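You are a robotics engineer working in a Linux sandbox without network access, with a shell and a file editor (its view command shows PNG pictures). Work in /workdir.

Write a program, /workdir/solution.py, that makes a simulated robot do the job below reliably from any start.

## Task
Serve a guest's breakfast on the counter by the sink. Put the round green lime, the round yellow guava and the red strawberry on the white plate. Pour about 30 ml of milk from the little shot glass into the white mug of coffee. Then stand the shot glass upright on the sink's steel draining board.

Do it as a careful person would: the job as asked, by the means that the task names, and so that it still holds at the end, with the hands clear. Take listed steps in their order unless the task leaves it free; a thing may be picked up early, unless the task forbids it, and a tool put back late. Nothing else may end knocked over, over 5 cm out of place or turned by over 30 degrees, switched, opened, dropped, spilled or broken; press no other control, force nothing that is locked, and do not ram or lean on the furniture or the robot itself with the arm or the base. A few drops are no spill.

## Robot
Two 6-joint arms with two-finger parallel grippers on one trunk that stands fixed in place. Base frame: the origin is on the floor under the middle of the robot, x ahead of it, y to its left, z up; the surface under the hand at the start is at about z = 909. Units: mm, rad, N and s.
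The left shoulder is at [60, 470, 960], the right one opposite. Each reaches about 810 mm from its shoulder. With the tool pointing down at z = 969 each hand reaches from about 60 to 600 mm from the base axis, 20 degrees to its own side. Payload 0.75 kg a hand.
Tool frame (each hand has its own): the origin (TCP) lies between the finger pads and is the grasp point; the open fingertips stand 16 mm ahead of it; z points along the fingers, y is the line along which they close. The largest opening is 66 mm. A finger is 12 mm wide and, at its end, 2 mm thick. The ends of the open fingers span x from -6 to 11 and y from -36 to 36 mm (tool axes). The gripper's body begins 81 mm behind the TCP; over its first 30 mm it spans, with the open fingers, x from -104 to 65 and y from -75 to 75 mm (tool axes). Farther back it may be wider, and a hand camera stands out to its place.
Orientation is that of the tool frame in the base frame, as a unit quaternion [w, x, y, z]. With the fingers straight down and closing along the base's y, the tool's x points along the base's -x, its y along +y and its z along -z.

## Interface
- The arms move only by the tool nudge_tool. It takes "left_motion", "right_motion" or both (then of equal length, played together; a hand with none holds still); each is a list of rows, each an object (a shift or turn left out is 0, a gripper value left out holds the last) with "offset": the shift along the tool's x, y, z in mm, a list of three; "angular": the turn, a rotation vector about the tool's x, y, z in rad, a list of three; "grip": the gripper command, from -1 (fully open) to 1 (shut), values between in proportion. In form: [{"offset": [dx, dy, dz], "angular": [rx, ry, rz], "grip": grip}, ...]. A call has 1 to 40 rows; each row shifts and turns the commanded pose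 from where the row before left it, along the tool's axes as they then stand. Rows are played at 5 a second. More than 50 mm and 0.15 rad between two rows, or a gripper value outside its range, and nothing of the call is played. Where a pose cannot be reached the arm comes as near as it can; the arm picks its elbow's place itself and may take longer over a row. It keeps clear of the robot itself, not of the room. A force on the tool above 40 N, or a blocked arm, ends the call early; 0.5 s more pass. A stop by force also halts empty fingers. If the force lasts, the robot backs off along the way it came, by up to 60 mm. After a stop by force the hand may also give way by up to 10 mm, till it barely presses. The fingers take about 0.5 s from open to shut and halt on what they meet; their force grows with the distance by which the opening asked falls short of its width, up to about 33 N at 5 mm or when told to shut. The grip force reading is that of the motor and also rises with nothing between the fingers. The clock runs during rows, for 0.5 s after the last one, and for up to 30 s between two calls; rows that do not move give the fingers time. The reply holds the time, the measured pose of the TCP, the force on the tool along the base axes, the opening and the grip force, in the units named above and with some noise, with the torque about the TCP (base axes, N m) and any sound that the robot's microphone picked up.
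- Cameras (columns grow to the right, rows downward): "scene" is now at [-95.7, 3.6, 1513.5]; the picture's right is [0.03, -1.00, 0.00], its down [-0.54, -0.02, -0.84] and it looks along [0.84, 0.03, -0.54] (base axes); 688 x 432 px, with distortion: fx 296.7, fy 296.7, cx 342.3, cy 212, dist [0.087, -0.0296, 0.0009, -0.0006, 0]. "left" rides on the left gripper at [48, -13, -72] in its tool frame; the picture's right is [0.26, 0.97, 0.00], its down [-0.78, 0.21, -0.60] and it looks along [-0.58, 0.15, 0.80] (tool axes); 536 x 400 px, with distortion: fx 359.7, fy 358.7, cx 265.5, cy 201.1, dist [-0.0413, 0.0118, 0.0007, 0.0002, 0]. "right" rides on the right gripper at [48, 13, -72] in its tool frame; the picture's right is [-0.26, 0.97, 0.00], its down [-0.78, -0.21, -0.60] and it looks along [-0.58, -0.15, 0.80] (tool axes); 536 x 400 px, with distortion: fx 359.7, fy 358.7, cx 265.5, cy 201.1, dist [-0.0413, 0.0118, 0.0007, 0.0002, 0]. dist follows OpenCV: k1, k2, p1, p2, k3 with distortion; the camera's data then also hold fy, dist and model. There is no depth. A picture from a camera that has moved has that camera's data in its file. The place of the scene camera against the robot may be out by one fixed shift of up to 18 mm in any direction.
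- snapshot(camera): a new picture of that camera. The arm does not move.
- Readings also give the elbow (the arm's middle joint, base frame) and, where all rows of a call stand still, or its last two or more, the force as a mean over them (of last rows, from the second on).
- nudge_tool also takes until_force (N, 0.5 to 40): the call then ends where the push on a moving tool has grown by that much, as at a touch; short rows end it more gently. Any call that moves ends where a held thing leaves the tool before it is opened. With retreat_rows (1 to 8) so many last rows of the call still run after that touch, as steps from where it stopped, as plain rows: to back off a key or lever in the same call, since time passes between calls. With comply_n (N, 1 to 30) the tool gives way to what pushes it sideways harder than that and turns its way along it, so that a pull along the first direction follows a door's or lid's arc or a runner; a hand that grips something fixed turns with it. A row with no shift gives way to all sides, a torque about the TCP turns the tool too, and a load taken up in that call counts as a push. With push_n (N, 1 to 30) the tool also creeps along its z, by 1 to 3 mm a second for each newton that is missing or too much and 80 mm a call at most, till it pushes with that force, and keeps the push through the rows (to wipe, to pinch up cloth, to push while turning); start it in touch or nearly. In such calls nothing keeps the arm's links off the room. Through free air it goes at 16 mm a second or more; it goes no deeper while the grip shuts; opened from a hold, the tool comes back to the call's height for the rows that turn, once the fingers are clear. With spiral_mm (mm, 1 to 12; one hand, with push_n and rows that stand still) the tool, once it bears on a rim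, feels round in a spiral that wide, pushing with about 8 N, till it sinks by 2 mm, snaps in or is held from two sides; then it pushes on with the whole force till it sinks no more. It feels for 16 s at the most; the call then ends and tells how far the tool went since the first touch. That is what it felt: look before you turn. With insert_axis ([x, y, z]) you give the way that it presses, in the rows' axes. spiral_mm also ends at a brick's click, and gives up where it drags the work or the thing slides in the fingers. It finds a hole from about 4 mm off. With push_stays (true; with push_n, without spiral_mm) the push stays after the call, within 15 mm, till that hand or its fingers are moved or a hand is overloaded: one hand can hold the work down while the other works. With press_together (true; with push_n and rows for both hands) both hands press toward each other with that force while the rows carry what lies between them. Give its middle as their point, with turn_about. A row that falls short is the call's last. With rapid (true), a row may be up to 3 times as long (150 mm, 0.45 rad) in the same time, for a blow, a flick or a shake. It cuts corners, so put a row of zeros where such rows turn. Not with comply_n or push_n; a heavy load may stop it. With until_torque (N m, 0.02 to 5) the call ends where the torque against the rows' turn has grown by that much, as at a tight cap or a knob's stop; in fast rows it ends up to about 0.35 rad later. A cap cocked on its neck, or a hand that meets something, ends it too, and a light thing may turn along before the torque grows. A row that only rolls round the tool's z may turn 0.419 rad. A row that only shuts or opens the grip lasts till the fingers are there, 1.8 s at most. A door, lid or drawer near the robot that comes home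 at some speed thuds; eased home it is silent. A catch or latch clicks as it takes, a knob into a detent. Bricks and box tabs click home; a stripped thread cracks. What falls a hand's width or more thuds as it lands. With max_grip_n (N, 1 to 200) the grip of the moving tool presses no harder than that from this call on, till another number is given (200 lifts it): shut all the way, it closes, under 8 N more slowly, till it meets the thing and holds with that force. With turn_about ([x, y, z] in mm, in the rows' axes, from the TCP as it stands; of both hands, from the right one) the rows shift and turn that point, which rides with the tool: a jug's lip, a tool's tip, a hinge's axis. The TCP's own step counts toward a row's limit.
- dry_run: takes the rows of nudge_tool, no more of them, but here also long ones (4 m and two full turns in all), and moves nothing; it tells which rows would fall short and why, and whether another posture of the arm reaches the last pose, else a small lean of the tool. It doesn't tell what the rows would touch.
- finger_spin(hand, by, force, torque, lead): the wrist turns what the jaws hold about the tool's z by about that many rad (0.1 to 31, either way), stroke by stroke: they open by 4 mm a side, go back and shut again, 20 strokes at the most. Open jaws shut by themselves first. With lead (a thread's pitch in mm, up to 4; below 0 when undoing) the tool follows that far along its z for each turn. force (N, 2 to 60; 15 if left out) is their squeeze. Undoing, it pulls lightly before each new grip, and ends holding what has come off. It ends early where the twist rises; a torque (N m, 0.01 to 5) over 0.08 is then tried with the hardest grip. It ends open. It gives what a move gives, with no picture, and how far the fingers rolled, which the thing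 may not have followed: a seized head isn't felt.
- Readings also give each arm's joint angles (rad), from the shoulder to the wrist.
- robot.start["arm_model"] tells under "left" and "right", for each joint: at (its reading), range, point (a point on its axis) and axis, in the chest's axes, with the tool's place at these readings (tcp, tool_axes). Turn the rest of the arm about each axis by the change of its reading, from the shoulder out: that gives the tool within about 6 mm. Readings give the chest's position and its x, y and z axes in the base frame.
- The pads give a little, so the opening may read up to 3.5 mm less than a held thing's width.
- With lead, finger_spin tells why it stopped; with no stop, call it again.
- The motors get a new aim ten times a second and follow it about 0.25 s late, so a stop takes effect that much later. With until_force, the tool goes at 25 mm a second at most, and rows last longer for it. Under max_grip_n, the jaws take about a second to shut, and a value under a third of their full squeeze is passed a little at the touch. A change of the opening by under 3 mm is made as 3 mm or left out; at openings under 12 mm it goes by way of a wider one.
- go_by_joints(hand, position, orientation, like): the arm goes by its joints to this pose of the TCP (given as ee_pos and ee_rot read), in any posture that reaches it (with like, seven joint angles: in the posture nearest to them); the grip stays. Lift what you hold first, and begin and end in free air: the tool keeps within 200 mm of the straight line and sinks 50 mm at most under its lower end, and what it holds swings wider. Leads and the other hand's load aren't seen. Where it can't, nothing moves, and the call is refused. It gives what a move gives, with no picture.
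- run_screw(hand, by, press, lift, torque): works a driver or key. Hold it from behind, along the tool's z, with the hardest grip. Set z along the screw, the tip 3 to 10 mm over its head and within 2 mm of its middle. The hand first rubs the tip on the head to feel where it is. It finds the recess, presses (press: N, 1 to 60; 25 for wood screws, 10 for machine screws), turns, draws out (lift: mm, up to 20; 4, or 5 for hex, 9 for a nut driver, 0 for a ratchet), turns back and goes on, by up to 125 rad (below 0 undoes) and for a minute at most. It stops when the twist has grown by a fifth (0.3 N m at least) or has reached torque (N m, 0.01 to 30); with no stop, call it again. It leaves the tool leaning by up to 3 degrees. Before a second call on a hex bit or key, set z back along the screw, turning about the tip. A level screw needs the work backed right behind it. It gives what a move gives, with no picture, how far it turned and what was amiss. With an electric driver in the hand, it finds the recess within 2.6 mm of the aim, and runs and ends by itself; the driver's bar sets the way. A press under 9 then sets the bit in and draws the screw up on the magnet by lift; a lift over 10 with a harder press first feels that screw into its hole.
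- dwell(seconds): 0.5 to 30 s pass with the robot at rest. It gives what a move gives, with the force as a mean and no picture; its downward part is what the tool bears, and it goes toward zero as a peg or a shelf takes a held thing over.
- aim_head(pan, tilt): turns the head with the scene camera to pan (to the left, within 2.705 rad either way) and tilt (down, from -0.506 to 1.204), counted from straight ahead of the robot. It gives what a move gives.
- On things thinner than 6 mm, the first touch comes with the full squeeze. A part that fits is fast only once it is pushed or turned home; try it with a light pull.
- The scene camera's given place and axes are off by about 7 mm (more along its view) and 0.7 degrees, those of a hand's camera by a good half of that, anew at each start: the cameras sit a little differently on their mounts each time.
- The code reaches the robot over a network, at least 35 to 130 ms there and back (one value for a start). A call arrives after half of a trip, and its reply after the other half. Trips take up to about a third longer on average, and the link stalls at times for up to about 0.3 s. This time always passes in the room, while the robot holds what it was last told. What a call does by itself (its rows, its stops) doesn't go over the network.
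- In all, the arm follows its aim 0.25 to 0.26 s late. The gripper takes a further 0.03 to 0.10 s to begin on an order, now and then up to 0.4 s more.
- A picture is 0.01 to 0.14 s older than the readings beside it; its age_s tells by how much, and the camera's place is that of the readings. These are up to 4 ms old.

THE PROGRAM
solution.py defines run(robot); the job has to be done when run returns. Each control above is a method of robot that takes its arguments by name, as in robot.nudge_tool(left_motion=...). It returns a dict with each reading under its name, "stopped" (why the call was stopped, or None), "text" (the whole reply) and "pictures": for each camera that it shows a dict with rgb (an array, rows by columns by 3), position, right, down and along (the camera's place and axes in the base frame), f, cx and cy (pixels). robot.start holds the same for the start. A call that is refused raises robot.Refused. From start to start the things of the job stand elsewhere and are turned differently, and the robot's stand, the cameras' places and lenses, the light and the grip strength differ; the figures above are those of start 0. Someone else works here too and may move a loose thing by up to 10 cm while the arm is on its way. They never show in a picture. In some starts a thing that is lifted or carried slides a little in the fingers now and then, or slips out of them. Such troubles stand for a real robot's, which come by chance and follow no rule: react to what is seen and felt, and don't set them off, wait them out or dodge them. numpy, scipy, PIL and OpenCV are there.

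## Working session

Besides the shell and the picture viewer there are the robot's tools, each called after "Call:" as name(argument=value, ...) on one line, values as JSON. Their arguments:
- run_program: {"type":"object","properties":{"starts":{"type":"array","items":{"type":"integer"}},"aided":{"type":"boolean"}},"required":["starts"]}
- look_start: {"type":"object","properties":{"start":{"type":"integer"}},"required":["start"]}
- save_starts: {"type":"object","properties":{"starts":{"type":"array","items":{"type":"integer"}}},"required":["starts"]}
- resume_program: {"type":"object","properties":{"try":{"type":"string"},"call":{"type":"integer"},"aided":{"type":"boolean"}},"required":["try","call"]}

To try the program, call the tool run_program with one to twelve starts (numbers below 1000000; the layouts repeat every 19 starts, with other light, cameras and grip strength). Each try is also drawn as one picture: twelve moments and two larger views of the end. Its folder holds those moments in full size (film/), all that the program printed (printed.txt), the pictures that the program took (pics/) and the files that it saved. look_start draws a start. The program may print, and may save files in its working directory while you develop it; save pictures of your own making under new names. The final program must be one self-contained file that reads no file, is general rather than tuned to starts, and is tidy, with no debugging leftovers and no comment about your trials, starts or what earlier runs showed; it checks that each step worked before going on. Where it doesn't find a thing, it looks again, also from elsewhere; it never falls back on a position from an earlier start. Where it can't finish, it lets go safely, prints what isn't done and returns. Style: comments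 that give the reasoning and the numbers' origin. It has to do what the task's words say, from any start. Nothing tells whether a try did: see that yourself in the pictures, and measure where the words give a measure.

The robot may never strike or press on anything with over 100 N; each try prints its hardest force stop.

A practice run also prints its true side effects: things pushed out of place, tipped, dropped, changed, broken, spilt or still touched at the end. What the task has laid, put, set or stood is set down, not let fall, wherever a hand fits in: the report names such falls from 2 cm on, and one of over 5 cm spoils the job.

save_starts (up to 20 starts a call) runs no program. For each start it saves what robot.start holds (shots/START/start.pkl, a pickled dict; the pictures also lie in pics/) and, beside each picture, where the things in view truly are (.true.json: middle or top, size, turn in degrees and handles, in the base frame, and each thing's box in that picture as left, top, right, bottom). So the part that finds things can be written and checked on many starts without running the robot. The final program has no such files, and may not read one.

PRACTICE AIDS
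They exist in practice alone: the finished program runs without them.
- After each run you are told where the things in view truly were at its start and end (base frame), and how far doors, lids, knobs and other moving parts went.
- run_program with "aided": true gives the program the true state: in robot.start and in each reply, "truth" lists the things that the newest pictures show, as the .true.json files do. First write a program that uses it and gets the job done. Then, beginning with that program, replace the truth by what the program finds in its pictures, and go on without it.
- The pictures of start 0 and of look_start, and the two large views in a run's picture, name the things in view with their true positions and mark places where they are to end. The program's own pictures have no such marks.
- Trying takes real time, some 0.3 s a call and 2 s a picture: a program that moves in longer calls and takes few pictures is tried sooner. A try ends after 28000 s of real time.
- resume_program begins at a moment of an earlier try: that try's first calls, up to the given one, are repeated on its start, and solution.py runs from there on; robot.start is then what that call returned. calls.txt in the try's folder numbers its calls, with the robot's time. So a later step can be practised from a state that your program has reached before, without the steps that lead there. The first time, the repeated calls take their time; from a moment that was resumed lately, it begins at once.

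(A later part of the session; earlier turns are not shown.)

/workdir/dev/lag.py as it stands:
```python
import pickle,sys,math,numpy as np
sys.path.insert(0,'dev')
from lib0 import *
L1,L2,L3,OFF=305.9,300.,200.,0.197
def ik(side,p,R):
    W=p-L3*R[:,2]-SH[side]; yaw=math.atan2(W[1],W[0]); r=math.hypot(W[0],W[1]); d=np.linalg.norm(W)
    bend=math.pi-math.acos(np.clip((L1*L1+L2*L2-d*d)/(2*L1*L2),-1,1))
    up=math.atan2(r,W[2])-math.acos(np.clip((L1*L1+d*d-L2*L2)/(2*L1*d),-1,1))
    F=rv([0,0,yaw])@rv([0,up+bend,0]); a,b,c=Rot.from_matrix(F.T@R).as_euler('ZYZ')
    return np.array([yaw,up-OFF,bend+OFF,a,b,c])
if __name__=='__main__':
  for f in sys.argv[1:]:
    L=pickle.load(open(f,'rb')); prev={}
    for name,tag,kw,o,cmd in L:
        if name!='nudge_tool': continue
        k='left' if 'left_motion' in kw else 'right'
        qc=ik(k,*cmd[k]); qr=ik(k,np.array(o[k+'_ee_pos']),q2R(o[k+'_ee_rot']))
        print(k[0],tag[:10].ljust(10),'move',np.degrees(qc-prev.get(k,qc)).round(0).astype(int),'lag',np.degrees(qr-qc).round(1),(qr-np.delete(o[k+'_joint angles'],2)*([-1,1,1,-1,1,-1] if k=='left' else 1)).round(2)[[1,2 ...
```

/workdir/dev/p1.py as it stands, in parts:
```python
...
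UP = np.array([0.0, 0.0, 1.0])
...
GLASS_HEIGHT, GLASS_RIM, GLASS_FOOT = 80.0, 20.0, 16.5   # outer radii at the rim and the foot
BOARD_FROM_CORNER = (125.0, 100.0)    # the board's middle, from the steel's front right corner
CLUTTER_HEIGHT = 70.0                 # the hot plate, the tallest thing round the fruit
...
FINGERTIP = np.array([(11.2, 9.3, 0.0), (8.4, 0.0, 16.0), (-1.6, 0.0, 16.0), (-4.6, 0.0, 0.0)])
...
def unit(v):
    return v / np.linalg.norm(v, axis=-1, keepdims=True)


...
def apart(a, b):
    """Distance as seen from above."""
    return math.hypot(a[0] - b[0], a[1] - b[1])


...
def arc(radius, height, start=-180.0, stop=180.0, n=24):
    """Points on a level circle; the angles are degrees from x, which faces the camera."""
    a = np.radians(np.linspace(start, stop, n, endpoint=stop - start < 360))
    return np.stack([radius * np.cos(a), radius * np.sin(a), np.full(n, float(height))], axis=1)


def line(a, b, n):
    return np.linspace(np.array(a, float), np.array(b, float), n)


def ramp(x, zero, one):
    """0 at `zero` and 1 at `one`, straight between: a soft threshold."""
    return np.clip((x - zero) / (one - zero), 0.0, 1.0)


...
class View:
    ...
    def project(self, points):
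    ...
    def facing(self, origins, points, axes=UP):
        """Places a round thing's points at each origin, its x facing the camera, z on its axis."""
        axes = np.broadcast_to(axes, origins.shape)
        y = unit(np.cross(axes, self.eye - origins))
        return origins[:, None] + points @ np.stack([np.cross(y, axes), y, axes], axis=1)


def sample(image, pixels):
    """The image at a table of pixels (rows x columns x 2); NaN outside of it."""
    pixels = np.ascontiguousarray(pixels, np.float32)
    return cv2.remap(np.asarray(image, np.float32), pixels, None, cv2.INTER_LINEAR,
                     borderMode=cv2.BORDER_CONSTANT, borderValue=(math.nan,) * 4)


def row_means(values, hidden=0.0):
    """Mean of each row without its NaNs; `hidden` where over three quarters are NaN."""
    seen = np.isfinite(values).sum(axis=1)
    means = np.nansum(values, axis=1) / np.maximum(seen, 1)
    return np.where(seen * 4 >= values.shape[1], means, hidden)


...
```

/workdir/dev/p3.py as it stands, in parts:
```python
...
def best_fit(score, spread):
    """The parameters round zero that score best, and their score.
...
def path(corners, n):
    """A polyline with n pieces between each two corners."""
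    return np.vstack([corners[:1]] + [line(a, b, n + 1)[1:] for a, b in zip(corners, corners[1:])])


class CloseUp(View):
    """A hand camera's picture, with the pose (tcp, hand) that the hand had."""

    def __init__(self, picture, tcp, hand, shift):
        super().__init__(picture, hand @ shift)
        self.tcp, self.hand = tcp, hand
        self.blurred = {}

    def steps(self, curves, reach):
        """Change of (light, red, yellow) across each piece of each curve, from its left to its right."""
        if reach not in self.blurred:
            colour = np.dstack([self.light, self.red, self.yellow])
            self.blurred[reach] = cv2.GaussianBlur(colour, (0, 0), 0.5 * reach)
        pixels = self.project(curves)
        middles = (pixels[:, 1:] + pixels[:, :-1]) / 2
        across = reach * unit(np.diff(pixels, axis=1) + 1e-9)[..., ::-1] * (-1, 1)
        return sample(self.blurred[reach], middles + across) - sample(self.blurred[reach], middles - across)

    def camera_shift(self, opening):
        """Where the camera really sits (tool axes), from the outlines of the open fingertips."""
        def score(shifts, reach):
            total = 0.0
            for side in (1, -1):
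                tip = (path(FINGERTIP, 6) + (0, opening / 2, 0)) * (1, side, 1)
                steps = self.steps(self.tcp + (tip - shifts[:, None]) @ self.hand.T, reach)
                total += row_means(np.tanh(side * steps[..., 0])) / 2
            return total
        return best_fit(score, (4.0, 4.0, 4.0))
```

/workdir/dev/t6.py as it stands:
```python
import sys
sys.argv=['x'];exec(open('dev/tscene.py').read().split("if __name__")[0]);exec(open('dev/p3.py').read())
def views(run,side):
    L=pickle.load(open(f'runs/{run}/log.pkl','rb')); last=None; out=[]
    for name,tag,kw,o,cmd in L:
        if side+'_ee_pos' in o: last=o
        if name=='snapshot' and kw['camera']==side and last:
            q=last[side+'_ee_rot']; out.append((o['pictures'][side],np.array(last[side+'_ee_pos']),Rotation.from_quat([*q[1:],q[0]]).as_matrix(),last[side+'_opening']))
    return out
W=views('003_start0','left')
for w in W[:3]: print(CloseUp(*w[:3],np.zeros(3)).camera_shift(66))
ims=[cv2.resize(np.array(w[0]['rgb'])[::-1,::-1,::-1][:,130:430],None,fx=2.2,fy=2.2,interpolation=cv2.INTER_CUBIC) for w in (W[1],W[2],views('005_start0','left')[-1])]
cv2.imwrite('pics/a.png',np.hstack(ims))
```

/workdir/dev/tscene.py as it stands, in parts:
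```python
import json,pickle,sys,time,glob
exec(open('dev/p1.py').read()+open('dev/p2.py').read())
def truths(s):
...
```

View /workdir/pics/a.png

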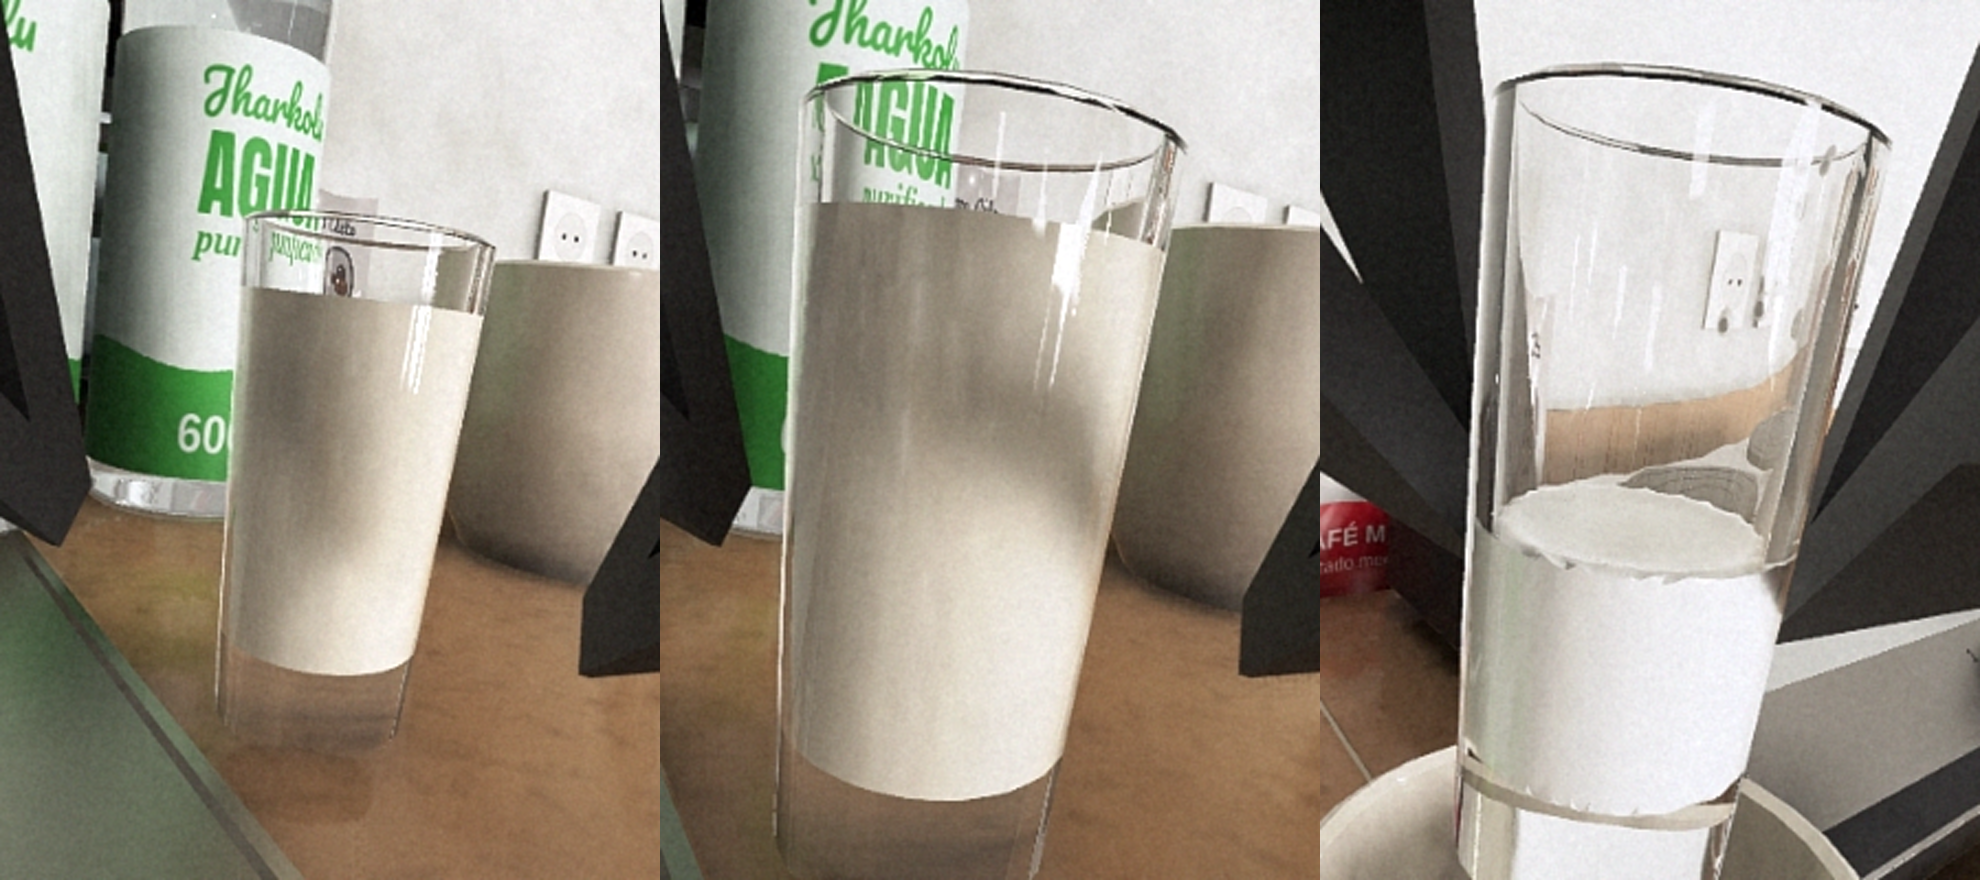

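```bash
cd /workdir; python3 - <<'E'
s=open('dev/p3.py').read()
s=s[:s.index('class CloseUp')]+'''def glass_radius(height):
    return GLASS_FOOT + (GLASS_RIM - GLASS_FOOT) * height / GLASS_HEIGHT


class CloseUp(View):
    """A hand camera's picture, with the pose (tcp, hand) that the hand had."""

    def __init__(self, picture, tcp, hand, shift):
        super().__init__(picture, hand @ shift)
        self.tcp, self.hand = tcp, hand
        self.blurred = {}

    def across(self, curves, reach, places=(-1, 1)):
        """(light, red, yellow) beside each piece of each curve, from its left to its right."""
        if reach not in self.blurred:
            colour = np.dstack([self.light, self.red, self.yellow])
            self.blurred[reach] = cv2.GaussianBlur(colour, (0, 0), 0.5 * reach)
        pixels = self.project(curves)
        middles = (pixels[:, 1:] + pixels[:, :-1]) / 2
        step = reach * unit(np.diff(pixels, axis=1) + 1e-9)[..., ::-1] * (-1, 1)
        return [sample(self.blurred[reach], middles + place * step) for place in places]

    def edge(self, curves, reach):
        """0 to 1 for each curve: how much of it lies on an edge of any kind.

        A step of 12 % in light counts as half an edge. Neighbours are averaged first, so that
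        print and grain, whose steps change sign, cancel.
        """
        left, right = self.across(curves, reach)
        steps = right - left
        size = np.linalg.norm((steps[:, 1:] + steps[:, :-1]) / 2, axis=-1)
        return row_means(size / (size + 0.12), 0.2)

    def dark_line(self, curves, reach):
        """0 to 1 for each curve: how much of it lies on a thin dark line."""
        left, middle, right = [c[..., 0] for c in self.across(curves, reach, (-1.5, 0, 1.5))]
        depth = np.maximum(np.minimum(left, right) - middle, 0)
        return row_means(depth / (depth + 0.15 / reach), 0.1)

    def camera_shift(self, opening):
        """Where the camera really sits (tool axes), from the outlines of the open fingertips."""
        def score(shifts, reach):
            total = 0.0
            for side in (1, -1):
                tip = (path(FINGERTIP, 6) + (0, opening / 2, 0)) * (1, side, 1)
                left, right = self.across(self.tcp + (tip - shifts[:, None]) @ self.hand.T, reach)
                total += row_means(np.tanh(side * (right - left)[..., 0])) / 2
            return total
        return best_fit(score, (4.0, 4.0, 4.0))

    def glass_score(self, feet, axes, reach, filled):
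        """How well glasses with these feet and axes, with milk up to `filled`, fit the picture."""
        def placed(points):
            return self.facing(feet, points, axes)
        # The outline is where the rays graze the wall, a little to the camera's side of its middle.
        graze = math.degrees(math.acos(GLASS_RIM / apart(self.eye, feet[0])))
        sides = [self.edge(placed(np.vstack([arc(glass_radius(z) - 0.6, z, a, a, 1)
                                             for z in np.linspace(GLASS_FLOOR, 66, 13)])), reach)
                 for a in (graze, -graze)]
        floor = self.edge(placed(arc(glass_radius(GLASS_FLOOR) - 0.6, GLASS_FLOOR, -70, 70, 13)), reach)
        rim = self.dark_line(placed(arc(GLASS_RIM - 0.6, GLASS_HEIGHT, -70, 70, 15)), reach)
        milk = np.vstack([arc(glass_radius(z), z, -50, 50, 5)
                          for z in np.linspace(GLASS_FLOOR + 4, max(filled - 4, GLASS_FLOOR + 5), 5)])
        pixels = self.project(placed(milk))
        tint = np.hypot(sample(self.red, pixels) - 0.04, sample(self.yellow, pixels) - 0.08)
        plain = row_means(ramp(tint, 0.30, 0.15) * ramp(sample(self.light, pixels), -1.8, -1.2))
        return (sides[0] + sides[1] + np.minimum(*sides) + 1.5 * floor + rim) / 5.5 * plain

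    def glass(self, foot, axis, spread, filled):
        """Foot, axis and score of the best fitting glass within about `spread` of this one."""
        # The hand may be some degrees off, which tips the whole picture about the TCP.
        def poses(trials):
            tip = np.c_[trials[:, 3:], np.zeros(len(trials))]
            return (foot + trials[:, :3] + np.cross(tip, foot - self.tcp), unit(axis + np.cross(tip, axis)))
        best, value = best_fit(lambda t, reach: self.glass_score(*poses(t), reach, filled),
                               (spread, spread, 4.0, 0.06, 0.06))
        feet, axes = poses(best[None])
        return feet[0], axes[0], value

    def level_scores(self, foot, axis):
        heights = np.arange(GLASS_FLOOR + 4, GLASS_HEIGHT - 3, 0.25)
        arcs = np.array([self.facing(foot[None], arc(glass_radius(z) - 0.6, z, -70, 70, 25), axis)[0]
                         for z in heights])
        return heights, self.edge(arcs, 2.0)
'''
open('dev/p3.py','w').write(s)
s=open('dev/p1.py').read()
s=s.replace("BOARD_FROM_CORNER =","GLASS_FLOOR = 12.0                    # the milk begins above the thick foot\nBOARD_FROM_CORNER =")
open('dev/p1.py','w').write(s)
E
cat > dev/t7.py <<'E'
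exec(open('dev/t6.py').read().split("W=views")[0])
def draw(V,foot,axis,lev=None):
    im=cv2.resize(V.rgb.astype(np.uint8)[...,::-1],None,fx=2,fy=2,interpolation=cv2.INTER_CUBIC)
    for z in (0,GLASS_FLOOR,GLASS_HEIGHT)+((lev,) if lev else ()):
        for u in V.project(V.facing(foot[None],arc(glass_radius(z)-0.6,z,-90,90,13),axis)[0]): cv2.circle(im,tuple((u*2+.5).round().astype(int)),2,(0,0,255),-1)
    return im[::-1,::-1][:,230:900]
if __name__=='__main__':
  W=views('003_start0','left'); W5=views('005_start0','left')
  sh=np.array([-1.8,1,-1.5]); ims=[]
  for i,w in enumerate(W[:4]+[W5[-1]]+[views('004_start0','left')[-1]]):
    V=CloseUp(*w[:3],sh); t0=time.time()
    if i<3: f,a,v=V.glass(np.array([426+10,158-10,923.]),UP,14,55); print('err',(f-[426,158,923]).round(1))
    else: f,a,v=V.glass(V.tcp+V.hand@fh,V.hand@ah,2,55 if i==3 else 25)
    if i==2: fh,ah=(f-V.tcp)@V.hand,a@V.hand
    h,sc=V.level_scores(f,a); pk=[(h[k],sc[k].round(2)) for k in range(1,len(h)-1) if sc[k]>max(sc[k-1],sc[k+1],.2)]
    print(((f-V.tcp)@V.hand).round(1),(a@V.hand).round(3),round(v,2),round(time.time()-t0,2),np.array(pk).tolist()); ims.append(draw(V,f,a,h[sc.argmax()]))
  cv2.imwrite('pics/a.png',np.vstack([np.hstack(ims[:3]),np.hstack(ims[3:])]))
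E
python3 dev/t7.py
```

```text
err [ 5.5 -0.6 -0. ]
[-10.1   1.5  95.2] [-0.679  0.051 -0.733] 0.64 0.15 [[70.5, 0.66], [73.5, 0.39]]
err [ 4.5 -0.7  0.2]
[ 2.5  1.2 65.2] [-0.69   0.053 -0.722] 0.66 0.13 [[69.75, 0.69], [73.75, 0.24]]
err [ 2.6 -1.5  0.9]
[28.7  0.9 31. ] [-0.691  0.066 -0.72 ] 0.7 0.13 [[69.75, 0.64], [72.5, 0.34], [73.5, 0.4], [74.25, 0.47], [75.0, 0.34], [75.75, 0.3], [76.5, 0.29]]
[28.5 -1.8 30.5] [-0.691  0.054 -0.721] 0.68 0.13 [[40.25, 0.2], [43.25, 0.22], [44.75, 0.28], [46.5, 0.29], [47.75, 0.3], [48.5, 0.31], [50.5, 0.29], [52.75, 0.24], [54.25, 0.21], [56.25, 0.24], [69.75, 0.62], [73.25, 0.36], [74.25, 0.42], [75.5, 0.26]]
[29.3 -1.8 29.7] [-0.681  0.049 -0.731] 0.69 0.13 [[37.75, 0.51], [38.75, 0.41], [41.0, 0.24], [42.75, 0.28], [44.5, 0.33], [45.75, 0.46], [48.5, 0.44], [51.25, 0.36], [52.75, 0.39], [54.0, 0.33], [56.5, 0.23], [62.0, 0.2], [74.0, 0.37], [74.75, 0.45], [76.25, 0.23]]
[31.3 -4.2 28.2] [-0.711  0.074 -0.699] 0.57 0.13 [[18.5, 0.22], [47.25, 0.2], [48.0, 0.21], [68.5, 0.2], [70.75, 0.24], [72.0, 0.23], [72.75, 0.23], [73.75, 0.22], [74.5, 0.25], [75.0, 0.29], [75.75, 0.29]]
```

View /workdir/pics/a.png

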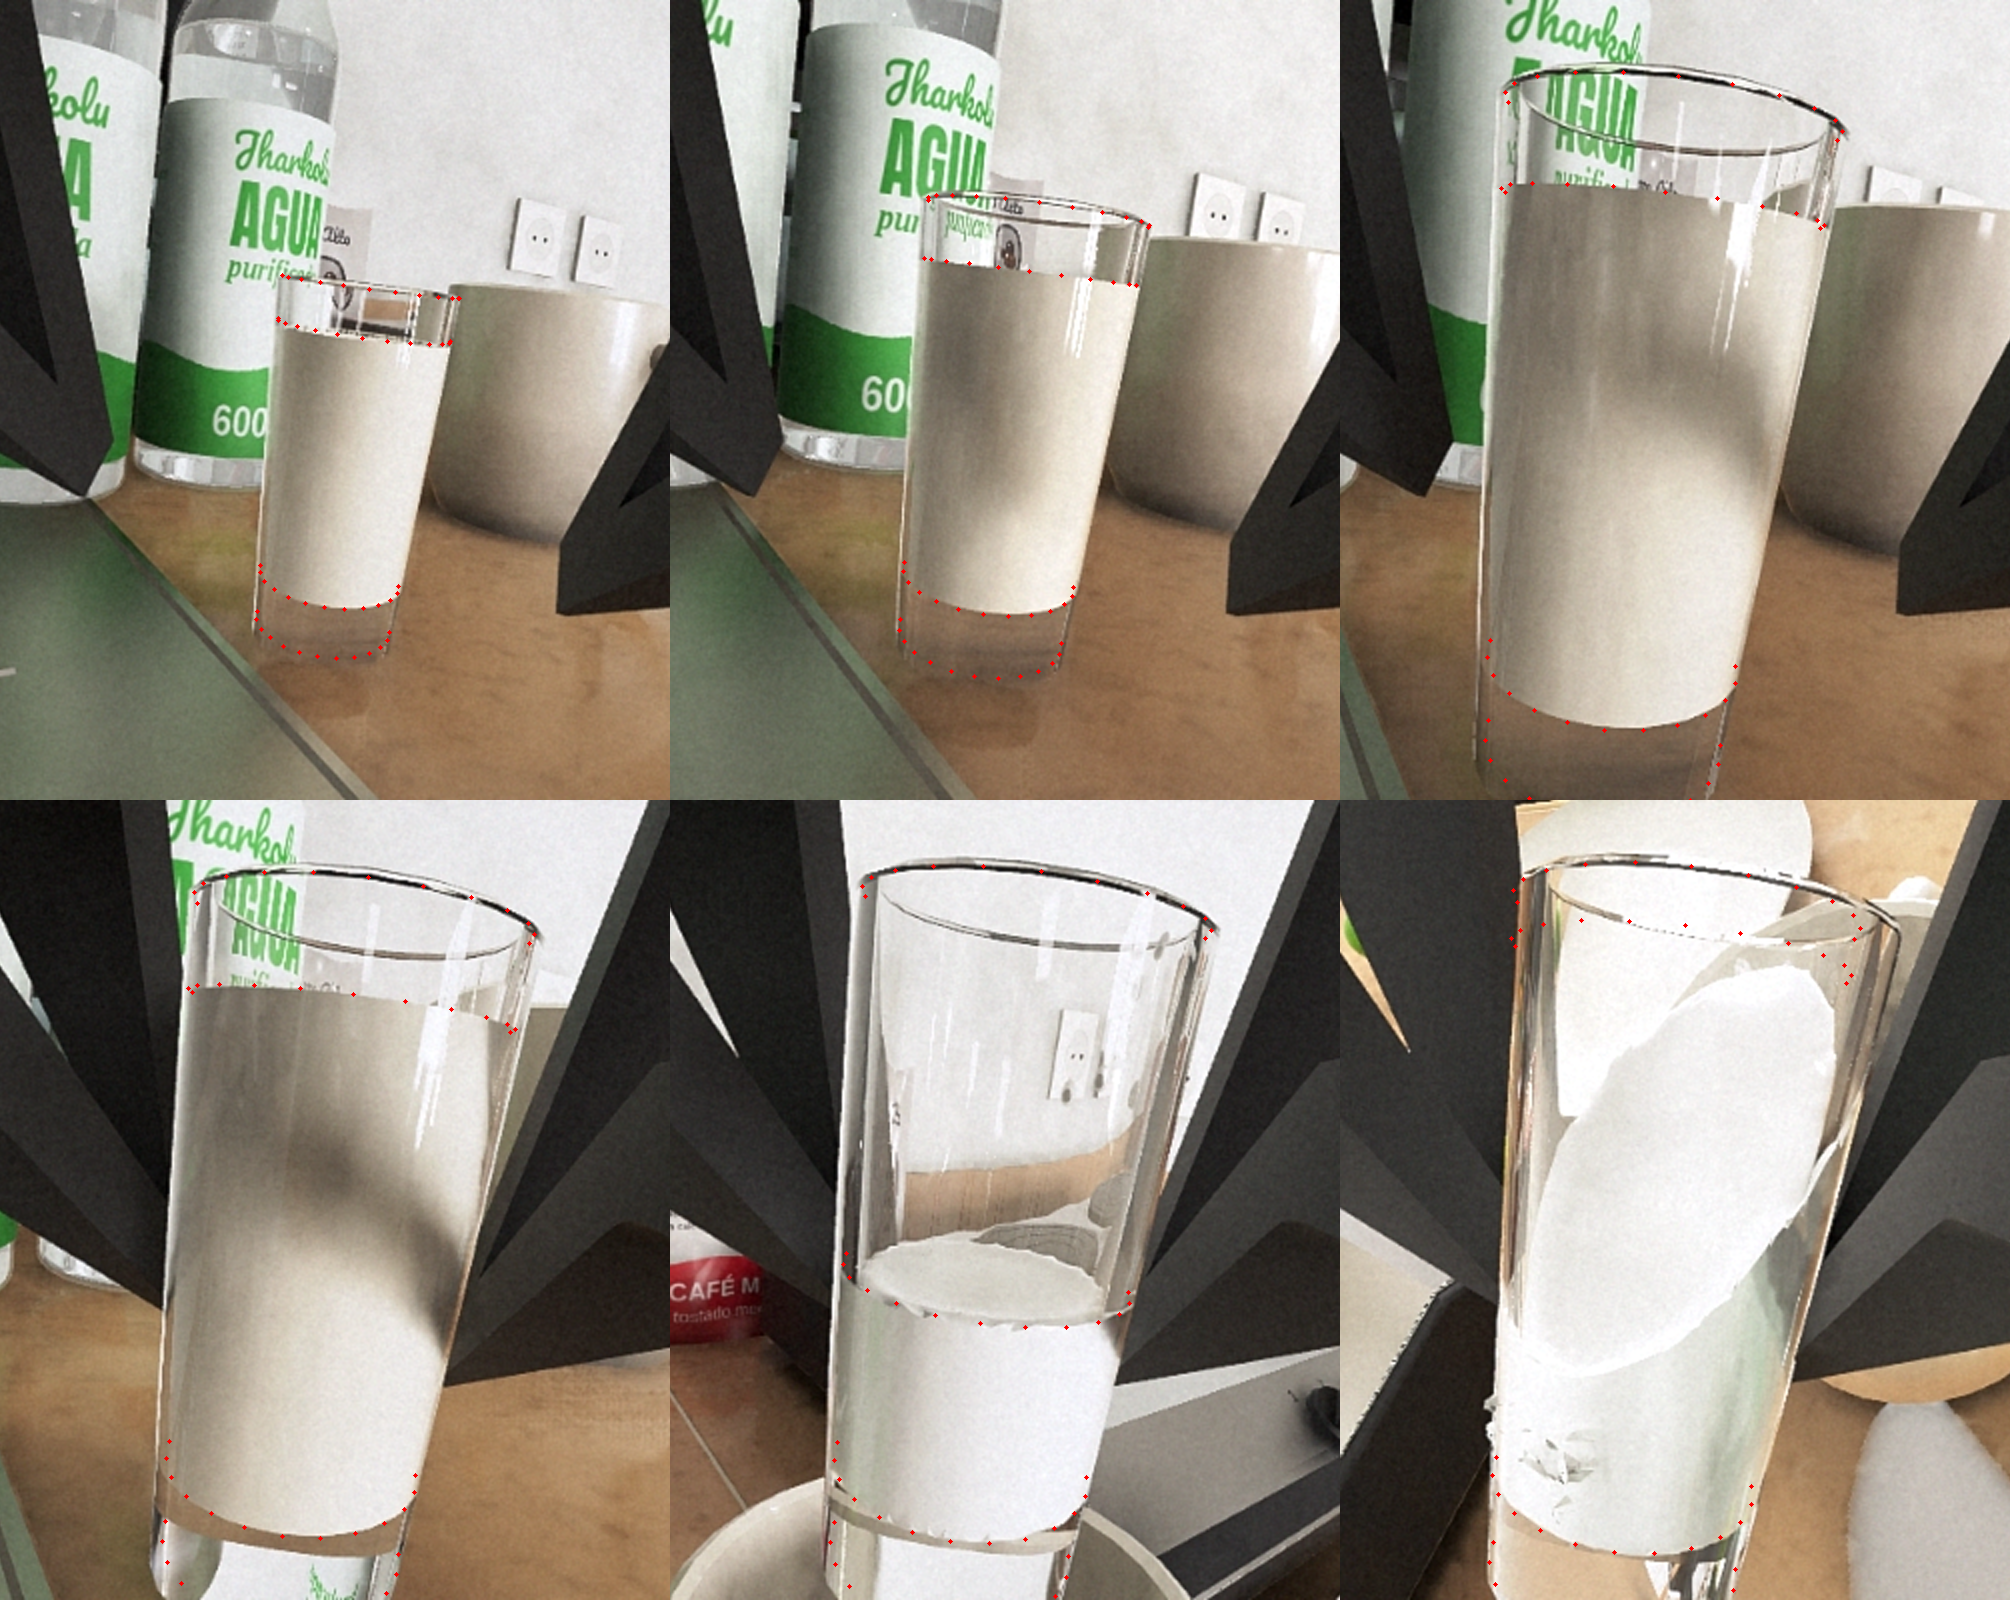

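```bash
cd /workdir; python3 - <<'E'
import pickle,numpy as np
d=pickle.load(open('shots/0/start.pkl','rb'))
print([ (j.get('range'),) for j in d['arm_model']['left']['joints']] if 'joints' in d['arm_model']['left'] else d['arm_model']['left'])
print(d.keys())
for r in ('003_start0','004_start0','005_start0'):
    for name,tag,kw,o,cmd in pickle.load(open(f'runs/{r}/log.pkl','rb')):
        if o['stopped']: print(r,tag,o['stopped'],'|',o['text'][:300])
L=pickle.load(open('runs/003_start0/log.pkl','rb')); print(L[3][3]['text'])
E
python3 dev/lag.py runs/002_start0/log.pkl runs/003_start0/log.pkl runs/005_start0/log.pkl | head -90
```

```text
{'at': [0.00192, -0.33528, 0.0, 1.58441, -0.00122, 1.89997, 0.00227], 'range': [[-3.05433, 3.05433], [-1.81514, 1.22173], [0.0, 0.0], [0.03491, 3.10669], [-3.05433, 3.05433], [-1.8326, 2.19911], [-3.05433, 3.05433]], 'point': [[60.0, 470.0, -48.1], [60.0, 470.0, 0.0], [60.0, 470.0, 0.0], [17.5, 470.1, 302.9], [207.3, 469.7, 366.1], [302.1, 469.6, 397.7], [301.3, 469.7, 293.0]], 'axis': [[0.0, 0.0, -1.0], [0.0019, 1.0, 0.0], [0.0, 0.0, 0.0], [0.0019, 1.0, 0.0], [-0.9487, 0.0018, -0.3161], [0.0015, 1.0, 0.0012], [0.0075, -0.0012, 1.0]], 'slides': [False, False, False, False, False, False, False], 'tcp': [300.7, 469.8, 198.0], 'tool_axes': [[-1.0, -0.0017, 0.0067], [-0.0016, 1.0, 0.0012], [-0.0067, 0.0012, -1.0]]}
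dict_keys(['stopped', 'text', 't', 'left_ee_pos', 'left_ee_rot', 'left_ft_force', 'left_ft_torque', 'left_opening', 'left_grip_force', 'left_joint angles', 'left_elbow', 'right_ee_pos', 'right_ee_rot', 'right_ft_force', 'right_ft_torque', 'right_opening', 'right_grip_force', 'right_joint angles', 'right_elbow', 'chest position', 'chest axes', 'head pan, tilt', 'pictures', 'arm_model'])
taken
l far        move [0 0 0 0 0 0] lag [-0.4  0.2 -0.4  0.7  0.8 -0.7] -0.0
l mid        move [  0  13   8   0 -21   0] lag [-0.1 -0.  -0.7  1.2  0.5 -0.7] -0.0
l near       move [ 0  9  0  0 -9  0] lag [ 0.1 -0.2 -0.4  1.4  0.9 -0.6] -0.0
l zero       move [0 0 0 0 0 0] lag [ 0.2 -0.  -0.4  0.5  0.8  0.4] -0.0
l up3        move [0 0 0 0 1 0] lag [ 0.2  0.3 -0.   1.2  0.3 -0.5] -0.0
l up3        move [0 0 0 0 1 0] lag [ 0.1  0.6  0.1  1.6  0.3 -1. ] -0.0
l up3        move [0 0 0 0 1 0] lag [-0.   0.8  0.2  1.7  0.3 -1.2] -0.0
l dn3        move [ 0  0  0  0 -1  0] lag [ 0.1  0.6 -0.2  1.   0.6 -0.4] -0.0
l dn3        move [ 0  0  0  0 -1  0] lag [ 0.2  0.3 -0.3  0.6  0.5  0.1] -0.0
l dn3        move [ 0  0  0  0 -1  0] lag [ 0.1 -0.  -0.5  1.3  0.6 -0.7] -0.0
l y3         move [ 0  0  0 -1  0  1] lag [-0.3  0.4 -0.2  2.2  0.4 -1.8] -0.0
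l y3         move [ 0  0  0 -1  0  2] lag [-0.3  0.7 -0.4  1.6  0.3 -1.3] -0.0
l y3         move [ 1  0  0 -1  0  2] lag [-0.3  1.  -0.3  1.7  0.1 -1.3] -0.0
l -y3        move [-1  0  0  1  0 -2] lag [ 0.1  0.6  0.1  1.3  0.2 -0.7] -0.0
l -y3        move [ 0  0  0  1  0 -2] lag [ 0.1  0.3  0.4  1.2  0.2 -0.6] -0.0
l -y3        move [ 0  0  0  1  0 -1] lag [ 0.1 -0.   0.6  1.6  0.1 -1. ] -0.0
r lime200_90 move [0 0 0 0 0 0] lag [ 0.1 -0.4 -0.5  0.2  0.2  0.4] -0.0
r lime120_90 move [  0  -3  19   0 -16   0] lag [-0.2  1.1  0.   0.2  0.1 -0.1] -0.0
r lime60_90  move [  0   1  10   0 -11   0] lag [-0.2  0.   0.3  0.2  0.  -0.2] -0.0
r lime60_70  move [  0 -12  17   0 -25   0] lag [-0.2  1.3 -0.6  0.1  0.8 -0.2] -0.0
r lime60_50  move [  0  -9  16   0 -27   0] lag [-0.3  0.9 -0.4  0.8  0.8 -0.7] -0.0
r lime150_50 move [  0  -4 -14   0  18   0] lag [-0.1  0.8  1.1  0.2 -0.6 -0. ] -0.0
r peek       move [ 22  18 -18  15   7 -27] lag [-0.4 -0.4  0.6 -0.2 -0.2  0. ] -0.0
r peek       move [0 0 0 0 0 0] lag [ 0.1 -0.5  0.4 -0.2  0.5  0.5] -0.0
r peek       move [ -4 -18  61  24 -64 -33] lag [-0.   1.8 -1.1 -0.7  1.2  0.2] -0.0
l far        move [0 0 0 0 0 0] lag [-0.1  0.1 -0.4  0.5  0.7 -0.4] -0.0
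l near       move [  0  22   8   0 -30   0] lag [ 0.  -0.3 -0.6  0.3  0.9  0.1] -0.0
l nearc      move [ 0  0  1  0 -1  0] lag [ 0.3 -0.3 -0.7  0.2  1.   0.4] -0.0
l near2      move [ 0  7 -6  0 -1  0] lag [-0.  -0.6  0.5  1.   0.9 -0.6] -0.0
l near3      move [ 0  5 -5  0  0  0] lag [ 0.1 -0.3  0.6  0.1  0.5  0.5] -0.0
l at         move [ 0  2 -2  0  0  0] lag [ 0.3 -0.3  0.7 -0.4  0.4  1. ] -0.0
l atc        move [ 0  0 -1  1  1 -1] lag [ 0.5 -0.3  0.6 -0.5  0.   1.3] -0.0
l atc        move [ 0  0  0  1  0 -1] lag [ 0.4 -0.1  0.2 -0.3  0.3  1. ] -0.0
l grip       move [0 0 0 0 0 0] lag [ 0.1 -0.   0.1  1.   0.3 -0.4] -0.0
l up         move [  1  -7 -14  -2  21   2] lag [-0.3  1.5  0.8  0.7 -0.  -0.4] -0.0
l over       move [-10  28 -37   4   9  -6] lag [-0.1  0.3  0.2  0.7  0.3 -0.2] -0.0
l roll-40    move [ -1   3  -4   1   0 -42] lag [ 0.1  0.1 -0.4  0.4  0.9  0.4] -0.0
l roll-55    move [  0   1   0   0  -2 -15] lag [-0.   0.4 -0.1  0.5  0.9  0.2] -0.0
l roll-70    move [  0   2  -2   0   0 -15] lag [-0.2  0.3  0.2  0.7  0.5  0. ] -0.0
l roll-85    move [  0   1  -2   0   1 -14] lag [-0.3  0.2  0.4  0.7  0.4 -0.1] -0.0
l roll-95    move [ 0  1 -2  0  1 -9] lag [-0.3  0.1  0.8  0.9 -0.1 -0.2] -0.0
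l roll0      move [ 1 -9  9 -1  0 96] lag [-0.7  2.7 -0.6  0.6  0.7 -0.9] -0.0
r peek       move [0 0 0 0 0 0] lag [ 0.  -0.5  0.4 -0.4 -0.1  0.2] -0.0
l th         move [0 0 0 0 0 0] lag [-0.3  0.2  0.3  0.6  0.1 -0.3] -0.0
l th         move [ 0  6 -6  0  0 76] lag [-0.1  0.3  0.1  0.6  0.5 -0.4] -0.0
l th         move [ 0  0 -1  0  0  9] lag [ 0.1  0.1  0.4  0.5  0.3 -0.2] -0.0
l th         move [  0  -6   2   0   4 -87] lag [-0.1  2.5 -0.3  0.8  0.5 -0.1] -0.0
l th         move [ -3  -7  13   2 -11 -33] lag [-0.2  2.2 -0.2  0.7  0.7 -0.1] -0.0
```

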